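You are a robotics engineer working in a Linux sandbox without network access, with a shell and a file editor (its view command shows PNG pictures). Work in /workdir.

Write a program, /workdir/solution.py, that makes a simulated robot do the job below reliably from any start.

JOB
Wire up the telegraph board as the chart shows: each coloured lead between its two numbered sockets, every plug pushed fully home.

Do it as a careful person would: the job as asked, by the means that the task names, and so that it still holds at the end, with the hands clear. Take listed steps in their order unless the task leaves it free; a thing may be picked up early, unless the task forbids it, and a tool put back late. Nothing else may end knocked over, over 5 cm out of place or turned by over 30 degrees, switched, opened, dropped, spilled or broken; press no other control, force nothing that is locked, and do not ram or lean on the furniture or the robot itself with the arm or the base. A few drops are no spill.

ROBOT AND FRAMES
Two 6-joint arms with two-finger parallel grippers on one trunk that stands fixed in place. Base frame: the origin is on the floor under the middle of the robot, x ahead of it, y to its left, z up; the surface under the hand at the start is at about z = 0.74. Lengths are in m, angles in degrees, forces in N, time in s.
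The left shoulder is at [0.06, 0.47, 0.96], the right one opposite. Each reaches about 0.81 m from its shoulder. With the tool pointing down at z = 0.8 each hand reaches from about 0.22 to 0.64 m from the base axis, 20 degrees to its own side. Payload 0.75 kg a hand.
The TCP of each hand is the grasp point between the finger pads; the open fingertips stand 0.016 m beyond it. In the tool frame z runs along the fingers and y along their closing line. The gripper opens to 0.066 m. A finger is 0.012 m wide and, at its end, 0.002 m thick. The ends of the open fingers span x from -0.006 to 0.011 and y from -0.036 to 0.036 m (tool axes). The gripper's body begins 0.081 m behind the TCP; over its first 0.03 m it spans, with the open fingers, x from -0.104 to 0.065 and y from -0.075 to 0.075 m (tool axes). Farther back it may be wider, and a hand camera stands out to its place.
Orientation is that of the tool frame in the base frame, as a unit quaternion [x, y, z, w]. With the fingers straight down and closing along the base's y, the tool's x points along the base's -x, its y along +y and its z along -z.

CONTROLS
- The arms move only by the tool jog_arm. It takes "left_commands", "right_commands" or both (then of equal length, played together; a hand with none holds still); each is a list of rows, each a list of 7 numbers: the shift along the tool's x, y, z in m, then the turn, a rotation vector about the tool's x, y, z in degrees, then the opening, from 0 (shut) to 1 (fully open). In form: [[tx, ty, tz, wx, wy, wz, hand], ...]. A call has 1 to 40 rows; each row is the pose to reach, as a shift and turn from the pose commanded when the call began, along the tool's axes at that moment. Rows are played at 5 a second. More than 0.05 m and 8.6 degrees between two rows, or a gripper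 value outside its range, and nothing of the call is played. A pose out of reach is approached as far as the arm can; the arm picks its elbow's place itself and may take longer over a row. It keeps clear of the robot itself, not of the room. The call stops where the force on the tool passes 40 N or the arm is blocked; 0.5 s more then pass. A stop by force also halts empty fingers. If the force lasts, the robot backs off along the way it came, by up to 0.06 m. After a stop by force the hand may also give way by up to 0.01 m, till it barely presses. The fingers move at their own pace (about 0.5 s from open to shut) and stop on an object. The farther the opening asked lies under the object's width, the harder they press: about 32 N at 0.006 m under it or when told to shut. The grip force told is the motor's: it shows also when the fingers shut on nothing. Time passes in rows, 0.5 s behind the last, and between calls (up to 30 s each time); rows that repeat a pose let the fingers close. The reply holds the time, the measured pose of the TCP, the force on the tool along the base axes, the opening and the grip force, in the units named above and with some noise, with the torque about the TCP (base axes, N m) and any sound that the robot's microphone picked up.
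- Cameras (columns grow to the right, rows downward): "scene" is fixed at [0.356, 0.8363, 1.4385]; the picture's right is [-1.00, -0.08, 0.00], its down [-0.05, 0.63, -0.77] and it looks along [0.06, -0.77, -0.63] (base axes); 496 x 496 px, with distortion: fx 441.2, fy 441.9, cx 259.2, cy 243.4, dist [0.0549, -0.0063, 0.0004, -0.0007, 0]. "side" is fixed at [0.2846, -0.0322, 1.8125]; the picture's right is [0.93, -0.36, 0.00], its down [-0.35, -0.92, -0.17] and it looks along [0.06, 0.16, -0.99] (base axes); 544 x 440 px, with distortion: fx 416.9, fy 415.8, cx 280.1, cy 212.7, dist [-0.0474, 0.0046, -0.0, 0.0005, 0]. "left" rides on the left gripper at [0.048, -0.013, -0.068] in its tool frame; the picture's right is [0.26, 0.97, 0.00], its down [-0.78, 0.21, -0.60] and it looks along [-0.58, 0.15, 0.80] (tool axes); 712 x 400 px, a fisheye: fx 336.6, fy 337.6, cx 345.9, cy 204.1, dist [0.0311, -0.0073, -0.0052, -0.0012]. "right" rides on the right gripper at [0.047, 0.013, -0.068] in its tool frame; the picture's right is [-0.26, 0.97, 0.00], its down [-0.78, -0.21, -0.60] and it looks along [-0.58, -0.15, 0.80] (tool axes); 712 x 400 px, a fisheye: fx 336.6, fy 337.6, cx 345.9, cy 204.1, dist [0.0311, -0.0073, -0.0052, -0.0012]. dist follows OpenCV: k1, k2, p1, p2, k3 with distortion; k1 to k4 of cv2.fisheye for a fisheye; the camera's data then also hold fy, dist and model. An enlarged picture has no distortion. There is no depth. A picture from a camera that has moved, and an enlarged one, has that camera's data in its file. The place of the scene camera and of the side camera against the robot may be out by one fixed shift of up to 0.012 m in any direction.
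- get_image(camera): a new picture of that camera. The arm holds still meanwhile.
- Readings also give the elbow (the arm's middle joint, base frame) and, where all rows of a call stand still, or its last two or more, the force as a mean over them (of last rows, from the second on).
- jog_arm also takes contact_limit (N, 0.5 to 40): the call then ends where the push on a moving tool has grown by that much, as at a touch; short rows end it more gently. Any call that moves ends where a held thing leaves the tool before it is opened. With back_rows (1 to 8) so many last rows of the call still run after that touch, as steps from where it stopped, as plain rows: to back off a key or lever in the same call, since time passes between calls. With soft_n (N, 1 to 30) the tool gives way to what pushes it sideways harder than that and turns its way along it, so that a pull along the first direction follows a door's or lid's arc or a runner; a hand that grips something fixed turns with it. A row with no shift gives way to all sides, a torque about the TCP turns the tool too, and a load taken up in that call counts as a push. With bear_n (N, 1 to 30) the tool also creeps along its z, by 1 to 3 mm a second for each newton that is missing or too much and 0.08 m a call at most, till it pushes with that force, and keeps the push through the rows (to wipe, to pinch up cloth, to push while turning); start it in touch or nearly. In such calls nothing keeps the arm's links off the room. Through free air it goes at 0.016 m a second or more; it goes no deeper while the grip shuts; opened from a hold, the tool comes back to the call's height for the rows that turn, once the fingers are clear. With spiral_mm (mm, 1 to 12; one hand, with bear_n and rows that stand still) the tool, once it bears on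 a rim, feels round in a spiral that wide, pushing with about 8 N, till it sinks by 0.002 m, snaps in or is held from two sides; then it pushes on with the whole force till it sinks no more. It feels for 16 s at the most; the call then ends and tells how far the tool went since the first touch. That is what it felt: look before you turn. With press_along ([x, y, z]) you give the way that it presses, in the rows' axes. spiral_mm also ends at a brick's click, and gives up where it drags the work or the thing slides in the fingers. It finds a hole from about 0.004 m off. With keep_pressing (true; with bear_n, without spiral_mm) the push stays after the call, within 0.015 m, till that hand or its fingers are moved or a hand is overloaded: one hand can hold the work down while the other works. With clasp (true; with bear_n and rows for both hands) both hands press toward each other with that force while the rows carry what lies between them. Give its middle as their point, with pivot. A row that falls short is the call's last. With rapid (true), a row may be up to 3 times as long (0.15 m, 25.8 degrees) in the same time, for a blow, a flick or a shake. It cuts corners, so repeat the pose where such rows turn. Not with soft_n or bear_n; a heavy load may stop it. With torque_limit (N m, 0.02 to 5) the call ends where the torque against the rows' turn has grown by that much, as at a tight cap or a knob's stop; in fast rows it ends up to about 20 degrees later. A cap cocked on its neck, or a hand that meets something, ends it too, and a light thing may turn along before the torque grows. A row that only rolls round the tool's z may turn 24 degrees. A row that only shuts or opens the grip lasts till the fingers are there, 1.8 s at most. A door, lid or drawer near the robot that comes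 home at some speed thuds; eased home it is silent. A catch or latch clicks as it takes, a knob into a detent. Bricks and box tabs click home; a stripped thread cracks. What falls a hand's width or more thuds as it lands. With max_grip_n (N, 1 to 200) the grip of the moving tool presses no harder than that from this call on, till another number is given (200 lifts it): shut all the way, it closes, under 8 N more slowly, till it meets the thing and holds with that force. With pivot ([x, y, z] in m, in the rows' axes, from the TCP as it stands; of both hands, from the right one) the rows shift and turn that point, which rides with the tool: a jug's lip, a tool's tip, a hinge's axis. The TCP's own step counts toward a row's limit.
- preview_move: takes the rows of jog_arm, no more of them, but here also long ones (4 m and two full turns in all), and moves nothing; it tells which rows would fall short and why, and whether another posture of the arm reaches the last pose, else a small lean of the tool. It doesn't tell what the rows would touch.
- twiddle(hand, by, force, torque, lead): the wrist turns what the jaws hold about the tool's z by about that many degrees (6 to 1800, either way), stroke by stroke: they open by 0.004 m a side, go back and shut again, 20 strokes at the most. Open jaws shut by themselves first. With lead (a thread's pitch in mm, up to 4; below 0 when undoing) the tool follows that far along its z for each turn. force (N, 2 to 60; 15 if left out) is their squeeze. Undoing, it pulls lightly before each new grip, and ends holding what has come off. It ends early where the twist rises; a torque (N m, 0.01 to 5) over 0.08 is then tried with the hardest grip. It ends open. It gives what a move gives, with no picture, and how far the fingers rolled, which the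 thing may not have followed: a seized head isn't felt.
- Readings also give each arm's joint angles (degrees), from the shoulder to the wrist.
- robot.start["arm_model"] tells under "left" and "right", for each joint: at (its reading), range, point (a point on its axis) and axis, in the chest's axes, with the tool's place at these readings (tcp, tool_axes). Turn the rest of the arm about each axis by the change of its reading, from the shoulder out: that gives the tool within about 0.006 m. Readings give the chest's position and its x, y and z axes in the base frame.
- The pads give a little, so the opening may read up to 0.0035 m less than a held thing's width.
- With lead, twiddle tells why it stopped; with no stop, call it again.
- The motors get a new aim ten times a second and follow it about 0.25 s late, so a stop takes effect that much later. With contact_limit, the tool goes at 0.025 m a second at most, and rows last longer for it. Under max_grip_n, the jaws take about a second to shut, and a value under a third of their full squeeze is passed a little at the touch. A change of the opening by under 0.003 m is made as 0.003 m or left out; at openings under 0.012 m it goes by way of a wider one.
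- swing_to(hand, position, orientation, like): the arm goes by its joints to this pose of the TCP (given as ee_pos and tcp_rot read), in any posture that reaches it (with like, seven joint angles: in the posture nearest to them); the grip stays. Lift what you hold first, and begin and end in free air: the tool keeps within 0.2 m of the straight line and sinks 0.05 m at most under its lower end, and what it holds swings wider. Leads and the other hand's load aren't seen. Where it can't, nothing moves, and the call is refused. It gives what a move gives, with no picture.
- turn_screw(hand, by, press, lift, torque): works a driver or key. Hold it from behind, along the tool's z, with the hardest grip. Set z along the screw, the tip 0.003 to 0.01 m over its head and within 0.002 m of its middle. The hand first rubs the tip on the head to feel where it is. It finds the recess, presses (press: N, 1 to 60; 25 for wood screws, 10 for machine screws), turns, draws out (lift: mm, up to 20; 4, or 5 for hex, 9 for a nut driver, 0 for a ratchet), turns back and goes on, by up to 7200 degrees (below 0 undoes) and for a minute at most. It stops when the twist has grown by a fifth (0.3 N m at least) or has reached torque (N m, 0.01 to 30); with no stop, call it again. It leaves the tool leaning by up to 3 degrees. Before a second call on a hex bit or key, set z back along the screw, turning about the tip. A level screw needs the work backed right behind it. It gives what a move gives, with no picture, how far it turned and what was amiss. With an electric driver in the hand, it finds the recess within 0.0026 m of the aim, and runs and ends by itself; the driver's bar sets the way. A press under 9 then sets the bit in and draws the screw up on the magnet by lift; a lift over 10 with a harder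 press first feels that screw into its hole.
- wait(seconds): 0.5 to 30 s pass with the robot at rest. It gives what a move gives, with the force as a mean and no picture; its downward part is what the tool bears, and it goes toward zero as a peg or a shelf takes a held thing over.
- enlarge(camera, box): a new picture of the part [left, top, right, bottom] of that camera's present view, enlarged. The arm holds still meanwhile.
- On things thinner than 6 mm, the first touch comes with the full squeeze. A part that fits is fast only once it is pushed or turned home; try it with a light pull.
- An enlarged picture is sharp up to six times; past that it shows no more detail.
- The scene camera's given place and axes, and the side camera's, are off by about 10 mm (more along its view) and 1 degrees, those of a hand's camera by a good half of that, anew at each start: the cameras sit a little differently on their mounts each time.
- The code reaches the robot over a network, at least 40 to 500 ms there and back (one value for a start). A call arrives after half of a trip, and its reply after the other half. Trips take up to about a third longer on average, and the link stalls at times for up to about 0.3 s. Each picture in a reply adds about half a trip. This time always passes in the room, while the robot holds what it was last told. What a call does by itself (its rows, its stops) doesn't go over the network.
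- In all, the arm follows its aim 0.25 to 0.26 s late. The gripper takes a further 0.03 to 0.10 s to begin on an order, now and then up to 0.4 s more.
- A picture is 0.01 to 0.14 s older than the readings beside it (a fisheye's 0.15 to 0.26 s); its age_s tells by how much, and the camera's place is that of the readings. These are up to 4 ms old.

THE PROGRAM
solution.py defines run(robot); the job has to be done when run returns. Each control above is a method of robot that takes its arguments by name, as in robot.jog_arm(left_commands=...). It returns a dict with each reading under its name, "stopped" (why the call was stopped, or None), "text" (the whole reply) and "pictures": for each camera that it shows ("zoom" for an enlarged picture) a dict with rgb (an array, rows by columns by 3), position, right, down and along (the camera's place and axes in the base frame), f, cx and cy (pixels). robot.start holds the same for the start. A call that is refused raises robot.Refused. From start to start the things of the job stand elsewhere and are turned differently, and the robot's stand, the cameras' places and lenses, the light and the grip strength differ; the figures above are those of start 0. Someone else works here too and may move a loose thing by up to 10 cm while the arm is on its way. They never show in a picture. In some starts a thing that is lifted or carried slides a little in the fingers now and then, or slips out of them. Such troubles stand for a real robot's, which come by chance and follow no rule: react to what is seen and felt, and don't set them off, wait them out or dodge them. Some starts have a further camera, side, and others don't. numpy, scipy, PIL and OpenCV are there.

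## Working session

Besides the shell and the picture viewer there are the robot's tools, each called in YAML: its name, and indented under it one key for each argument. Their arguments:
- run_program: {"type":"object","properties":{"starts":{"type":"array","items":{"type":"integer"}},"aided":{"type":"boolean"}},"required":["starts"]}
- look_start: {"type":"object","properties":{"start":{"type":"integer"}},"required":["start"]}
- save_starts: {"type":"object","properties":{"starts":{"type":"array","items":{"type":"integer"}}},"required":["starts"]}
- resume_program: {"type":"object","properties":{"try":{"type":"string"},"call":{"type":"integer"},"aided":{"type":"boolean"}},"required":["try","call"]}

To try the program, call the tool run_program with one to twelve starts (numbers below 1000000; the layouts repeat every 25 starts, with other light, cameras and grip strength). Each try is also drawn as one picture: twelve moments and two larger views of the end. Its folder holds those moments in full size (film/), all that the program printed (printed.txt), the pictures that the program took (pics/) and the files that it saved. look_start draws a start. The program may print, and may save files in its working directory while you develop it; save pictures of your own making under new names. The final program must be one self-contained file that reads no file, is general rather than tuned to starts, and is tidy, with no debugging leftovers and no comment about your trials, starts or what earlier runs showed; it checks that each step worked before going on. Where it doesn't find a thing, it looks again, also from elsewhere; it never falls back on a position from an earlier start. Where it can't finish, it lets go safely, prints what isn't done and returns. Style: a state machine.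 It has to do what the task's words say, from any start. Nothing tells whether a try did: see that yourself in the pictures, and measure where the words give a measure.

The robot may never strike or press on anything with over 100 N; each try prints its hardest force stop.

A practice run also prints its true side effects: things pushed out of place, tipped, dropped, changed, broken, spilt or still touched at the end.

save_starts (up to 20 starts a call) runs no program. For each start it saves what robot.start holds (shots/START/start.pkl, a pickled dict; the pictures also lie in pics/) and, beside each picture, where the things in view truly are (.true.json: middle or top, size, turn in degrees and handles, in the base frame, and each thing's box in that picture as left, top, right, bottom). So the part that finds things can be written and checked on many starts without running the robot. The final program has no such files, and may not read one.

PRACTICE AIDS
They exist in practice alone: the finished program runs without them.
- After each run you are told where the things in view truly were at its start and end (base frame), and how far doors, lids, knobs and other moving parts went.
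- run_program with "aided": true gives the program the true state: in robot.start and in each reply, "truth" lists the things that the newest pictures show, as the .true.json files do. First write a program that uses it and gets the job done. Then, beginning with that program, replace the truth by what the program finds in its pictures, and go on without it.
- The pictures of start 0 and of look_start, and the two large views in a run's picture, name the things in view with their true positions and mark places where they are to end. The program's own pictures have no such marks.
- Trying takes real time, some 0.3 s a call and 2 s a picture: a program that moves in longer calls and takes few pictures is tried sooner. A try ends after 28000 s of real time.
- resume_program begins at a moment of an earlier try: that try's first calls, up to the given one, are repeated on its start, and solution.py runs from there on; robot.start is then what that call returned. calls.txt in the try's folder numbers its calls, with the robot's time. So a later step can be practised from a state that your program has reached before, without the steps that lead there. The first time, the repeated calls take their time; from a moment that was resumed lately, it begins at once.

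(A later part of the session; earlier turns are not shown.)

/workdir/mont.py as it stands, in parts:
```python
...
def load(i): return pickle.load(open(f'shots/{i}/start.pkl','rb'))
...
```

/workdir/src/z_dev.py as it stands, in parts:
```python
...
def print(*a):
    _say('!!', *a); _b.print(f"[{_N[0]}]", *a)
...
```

run_program:
  starts: [9013,7002,13014,8010,10020,11022]

```text
start 9013: the program ran to its end; ended at 1089 s after 628 calls; force stops 0; side effects: none; picture: runs/037_start9013/film.png
truly, at the start (base frame, m): red lead middle [0.305, 0.152, 0.743]; red plug middle [0.396, 0.221, 0.746], turned -66.0 degrees; red plug middle [0.417, 0.169, 0.747], turned -67.0 degrees; blue lead middle [0.379, -0.254, 0.743]; blue plug middle [0.485, -0.214, 0.746], turned -84.0 degrees; blue plug middle [0.491, -0.27, 0.746], turned -84.0 degrees; green lead middle [0.376, 0.047, 0.744]; green plug middle [0.48, 0.086, 0.746], turned -87.0 degrees; green plug middle [0.49, 0.03, 0.746], turned -81.0 degrees; yellow lead middle [0.342, 0.357, 0.743]; yellow plug middle [0.45, 0.39, 0.746], turned -88.0 degrees; yellow plug middle [0.453, 0.334, 0.746], turned -88.0 degrees; white lead middle [0.303, 0.047, 0.744]; white plug middle [0.41, 0.018, 0.746], turned -120.0 degrees; white plug middle [0.387, -0.03, 0.746], turned -118.0 degrees
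truly, at the end (base frame, m): red lead middle [0.456, 0.222, 0.772]; red plug middle [0.532, 0.344, 0.776], turned 90.0 degrees; red plug middle [0.532, 0.126, 0.776], turned 90.0 degrees; blue lead middle [0.433, -0.042, 0.755]; blue plug middle [0.532, 0.074, 0.776], turned -90.0 degrees; blue plug middle [0.532, -0.144, 0.776], turned -90.0 degrees; green lead middle [0.44, -0.102, 0.767]; green plug middle [0.532, -0.196, 0.776], turned -90.0 degrees; green plug middle [0.532, -0.061, 0.776], turned 90.0 degrees; yellow lead middle [0.433, 0.106, 0.755]; yellow plug middle [0.532, 0.209, 0.776], turned -90.0 degrees; yellow plug middle [0.532, -0.009, 0.776], turned -90.0 degrees; white lead middle [0.425, 0.329, 0.755]; white plug middle [0.532, 0.396, 0.776], turned -90.0 degrees; white plug middle [0.532, 0.261, 0.776], turned -90.0 degrees
[494] insert: the plug is held too near its pin

start 7002: the program ran to its end; ended at 978 s after 564 calls; force stops 0; side effects: none; picture: runs/037_start7002/film.png
truly, at the start (base frame, m): red lead middle [0.388, 0.266, 0.743]; red plug middle [0.492, 0.31, 0.746], turned -81.0 degrees; red plug middle [0.5, 0.255, 0.746], turned -81.0 degrees; blue lead middle [0.374, -0.238, 0.744]; blue plug middle [0.471, -0.179, 0.747], turned -74.0 degrees; blue plug middle [0.489, -0.233, 0.746], turned -73.0 degrees; green lead middle [0.379, 0.126, 0.743]; green plug middle [0.492, 0.119, 0.746], turned -108.0 degrees; green plug middle [0.476, 0.066, 0.746], turned -108.0 degrees; yellow lead middle [0.238, 0.385, 0.732]; yellow plug middle [0.35, 0.385, 0.747], turned -104.0 degrees; yellow plug middle [0.336, 0.332, 0.746], turned -104.0 degrees; white lead middle [0.382, -0.138, 0.743];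 white plug middle [0.469, -0.067, 0.746], turned -65.0 degrees; white plug middle [0.493, -0.118, 0.746], turned -65.0 degrees
truly, at the end (base frame, m): red lead middle [0.436, 0.248, 0.763]; red plug middle [0.532, 0.126, 0.776], turned -90.0 degrees; red plug middle [0.532, 0.344, 0.776], turned 91.0 degrees; blue lead middle [0.432, -0.039, 0.756]; blue plug middle [0.532, 0.074, 0.776], turned -90.0 degrees; blue plug middle [0.532, -0.144, 0.776], turned -90.0 degrees; green lead middle [0.441, -0.098, 0.77]; green plug middle [0.532, -0.196, 0.776], turned -90.0 degrees; green plug middle [0.532, -0.061, 0.776], turned 90.0 degrees; yellow lead middle [0.433, 0.101, 0.755]; yellow plug middle [0.532, 0.209, 0.776], turned -90.0 degrees; yellow plug middle [0.532, -0.009, 0.776], turned -88.0 degrees; white lead middle [0.431, 0.312, 0.775]; white plug middle [0.532, 0.261, 0.776], turned 90.0 degrees; white plug middle [0.532, 0.396, 0.776], turned -90.0 degrees

start 13014: the program ran to its end; ended at 841 s after 493 calls; force stops 0; side effects: none; picture: runs/037_start13014/film.png
truly, at the start (base frame, m): red lead middle [0.307, 0.317, 0.743]; red plug middle [0.418, 0.327, 0.747], turned -100.0 degrees; red plug middle [0.411, 0.271, 0.746], turned -99.0 degrees; blue lead middle [0.327, -0.185, 0.743]; blue plug middle [0.439, -0.167, 0.746], turned -95.0 degrees; blue plug middle [0.434, -0.222, 0.746], turned -95.0 degrees; green lead middle [0.286, 0.159, 0.743]; green plug middle [0.39, 0.205, 0.746], turned -81.0 degrees; green plug middle [0.399, 0.15, 0.746], turned -81.0 degrees; yellow lead middle [0.328, 0.389, 0.744]; yellow plug middle [0.439, 0.415, 0.746], turned -92.0 degrees; yellow plug middle [0.437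, 0.359, 0.746], turned -92.0 degrees; white lead middle [0.329, -0.022, 0.743]; white plug middle [0.442, -0.019, 0.746], turned -102.0 degrees; white plug middle [0.43, -0.073, 0.746], turned -102.0 degrees
truly, at the end (base frame, m): red lead middle [0.382, 0.279, 0.758]; red plug middle [0.482, 0.394, 0.776], turned -90.0 degrees; red plug middle [0.482, 0.176, 0.776], turned -90.0 degrees; blue lead middle [0.382, 0.013, 0.756]; blue plug middle [0.482, 0.124, 0.776], turned -90.0 degrees; blue plug middle [0.482, -0.094, 0.776], turned -90.0 degrees; green lead middle [0.375, -0.077, 0.755]; green plug middle [0.482, -0.011, 0.776], turned -90.0 degrees; green plug middle [0.482, -0.146, 0.776], turned -90.0 degrees; yellow lead middle [0.409, 0.139, 0.768]; yellow plug middle [0.482, 0.259, 0.776], turned 90.0 degrees; yellow plug middle [0.482, 0.041, 0.776], turned 90.0 degrees; white lead middle [0.373, 0.386, 0.758]; white plug middle [0.482, 0.446, 0.776], turned -90.0 degrees; white plug middle [0.482, 0.311, 0.776], turned -90.0 degrees

start 8010: the program ran to its end; ended at 868 s after 598 calls; force stops 0; side effects: none; picture: runs/037_start8010/film.png
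truly, at the start (base frame, m): red lead middle [0.368, 0.16, 0.743]; red plug middle [0.451, 0.237, 0.746], turned -61.0 degrees; red plug middle [0.478, 0.188, 0.746], turned -61.0 degrees; blue lead middle [0.38, -0.21, 0.743]; blue plug middle [0.461, -0.13, 0.746], turned -60.0 degrees; blue plug middle [0.49, -0.179, 0.746], turned -60.0 degrees; green lead middle [0.336, 0.094, 0.744]; green plug middle [0.442, 0.133, 0.746], turned -85.0 degrees; green plug middle [0.448, 0.077, 0.746], turned -85.0 degrees; yellow lead middle [0.33, 0.432, 0.743]; yellow plug middle [0.439, 0.398, 0.746], turned -122.0 degrees; yellow plug middle [0.409, 0.35, 0.746], turned -122.0 degrees; white lead middle [0.309, -0.067, 0.743]; white plug middle [0.409, -0.013, 0.746], turned -76.0 degrees; white plug middle [0.422, -0.068, 0.746], turned -76.0 degrees
truly, at the end (base frame, m): red lead middle [0.431, 0.238, 0.761]; red plug middle [0.532, 0.344, 0.776], turned -90.0 degrees; red plug middle [0.532, 0.126, 0.776], turned -90.0 degrees; blue lead middle [0.437, -0.03, 0.771]; blue plug middle [0.532, 0.074, 0.776], turned -91.0 degrees; blue plug middle [0.532, -0.144, 0.776], turned 90.0 degrees; green lead middle [0.437, -0.154, 0.77]; green plug middle [0.532, -0.196, 0.776], turned 90.0 degrees; green plug middle [0.532, -0.061, 0.776], turned -90.0 degrees; yellow lead middle [0.444, 0.08, 0.764]; yellow plug middle [0.532, -0.009, 0.776], turned 90.0 degrees; yellow plug middle [0.532, 0.209, 0.776], turned -90.0 degrees; white lead middle [0.421, 0.33, 0.761]; white plug middle [0.531, 0.396, 0.776], turned -90.0 degrees; white plug middle [0.532, 0.261, 0.776], turned -90.0 degrees

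start 10020: the program ran to its end; ended at 971 s after 694 calls; force stops 0; side effects: none; picture: runs/037_start10020/film.png
truly, at the start (base frame, m): red lead middle [0.329, 0.271, 0.744]; red plug middle [0.439, 0.24, 0.746], turned -121.0 degrees; red plug middle [0.41, 0.193, 0.746], turned -121.0 degrees; blue lead middle [0.394, -0.145, 0.743]; blue plug middle [0.498, -0.19, 0.746], turned -128.0 degrees; blue plug middle [0.464, -0.234, 0.746], turned -128.0 degrees; green lead middle [0.356, 0.157, 0.743]; green plug middle [0.469, 0.145, 0.746], turned -110.0 degrees; green plug middle [0.45, 0.093, 0.746], turned -110.0 degrees; yellow lead middle [0.273, 0.315, 0.741]; yellow plug middle [0.386, 0.327, 0.746], turned -99.0 degrees; yellow plug middle [0.377, 0.272, 0.747], turned -98.0 degrees; white lead middle [0.361, -0.008, 0.743]; white plug middle [0.474, -0.003, 0.746], turned -102.0 degrees; white plug middle [0.462, -0.058, 0.746], turned -102.0 degrees
truly, at the end (base frame, m): red lead middle [0.432, 0.232, 0.758]; red plug middle [0.532, 0.344, 0.776], turned -90.0 degrees; red plug middle [0.532, 0.126, 0.776], turned -90.0 degrees; blue lead middle [0.432, -0.046, 0.761]; blue plug middle [0.532, 0.074, 0.776], turned -90.0 degrees; blue plug middle [0.532, -0.144, 0.776], turned -90.0 degrees; green lead middle [0.431, -0.124, 0.769]; green plug middle [0.532, -0.196, 0.776], turned 90.0 degrees; green plug middle [0.532, -0.061, 0.776], turned -90.0 degrees; yellow lead middle [0.433, 0.101, 0.755]; yellow plug middle [0.532, 0.209, 0.776], turned -90.0 degrees; yellow plug middle [0.532, -0.009, 0.776], turned -90.0 degrees; white lead middle [0.424, 0.331, 0.756]; white plug middle [0.532, 0.396, 0.776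], turned -90.0 degrees; white plug middle [0.532, 0.261, 0.776], turned -90.0 degrees
[357] find_plug: no blue plug was found within reach
[545] pick_up: no hand can take the plug as it lies
[552] pick_up: no hand can take the plug as it lies
[559] pick_up: no hand can take the plug as it lies

start 11022: the program ran to its end; ended at 938 s after 625 calls; force stops 0; side effects: none; picture: runs/037_start11022/film.png
truly, at the start (base frame, m): red lead middle [0.381, 0.176, 0.743]; red plug middle [0.463, 0.254, 0.746], turned -61.0 degrees; red plug middle [0.491, 0.205, 0.746], turned -61.0 degrees; blue lead middle [0.314, -0.2, 0.743]; blue plug middle [0.419, -0.156, 0.746], turned -81.0 degrees; blue plug middle [0.427, -0.211, 0.746], turned -81.0 degrees; green lead middle [0.373, 0.014, 0.743]; green plug middle [0.471, 0.072, 0.746], turned -73.0 degrees; green plug middle [0.486, 0.018, 0.746], turned -72.0 degrees; yellow lead middle [0.376, 0.312, 0.743]; yellow plug middle [0.446, 0.402, 0.746], turned -52.0 degrees; yellow plug middle [0.48, 0.357, 0.746], turned -52.0 degrees; white lead middle [0.316, -0.066, 0.744]; white plug middle [0.426, -0.039, 0.746], turned -92.0 degrees; white plug middle [0.426, -0.096, 0.746], turned -90.0 degrees
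truly, at the end (base frame, m): red lead middle [0.439, 0.22, 0.766]; red plug middle [0.532, 0.126, 0.776], turned 90.0 degrees; red plug middle [0.532, 0.344, 0.776], turned -90.0 degrees; blue lead middle [0.432, -0.037, 0.756]; blue plug middle [0.532, 0.074, 0.776], turned -90.0 degrees; blue plug middle [0.532, -0.144, 0.776], turned -90.0 degrees; green lead middle [0.425, -0.129, 0.755]; green plug middle [0.532, -0.061, 0.776], turned -90.0 degrees; green plug middle [0.532, -0.196, 0.776], turned -90.0 degrees; yellow lead middle [0.458, 0.084, 0.766]; yellow plug middle [0.532, 0.209, 0.776], turned -90.0 degrees; yellow plug middle [0.532, -0.009, 0.776], turned -90.0 degrees; white lead middle [0.428, 0.329, 0.753]; white plug middle [0.532, 0.396, 0.776], turned -90.0 degrees; white plug middle [0.532, 0.261, 0.776], turned -90.0 degrees
```

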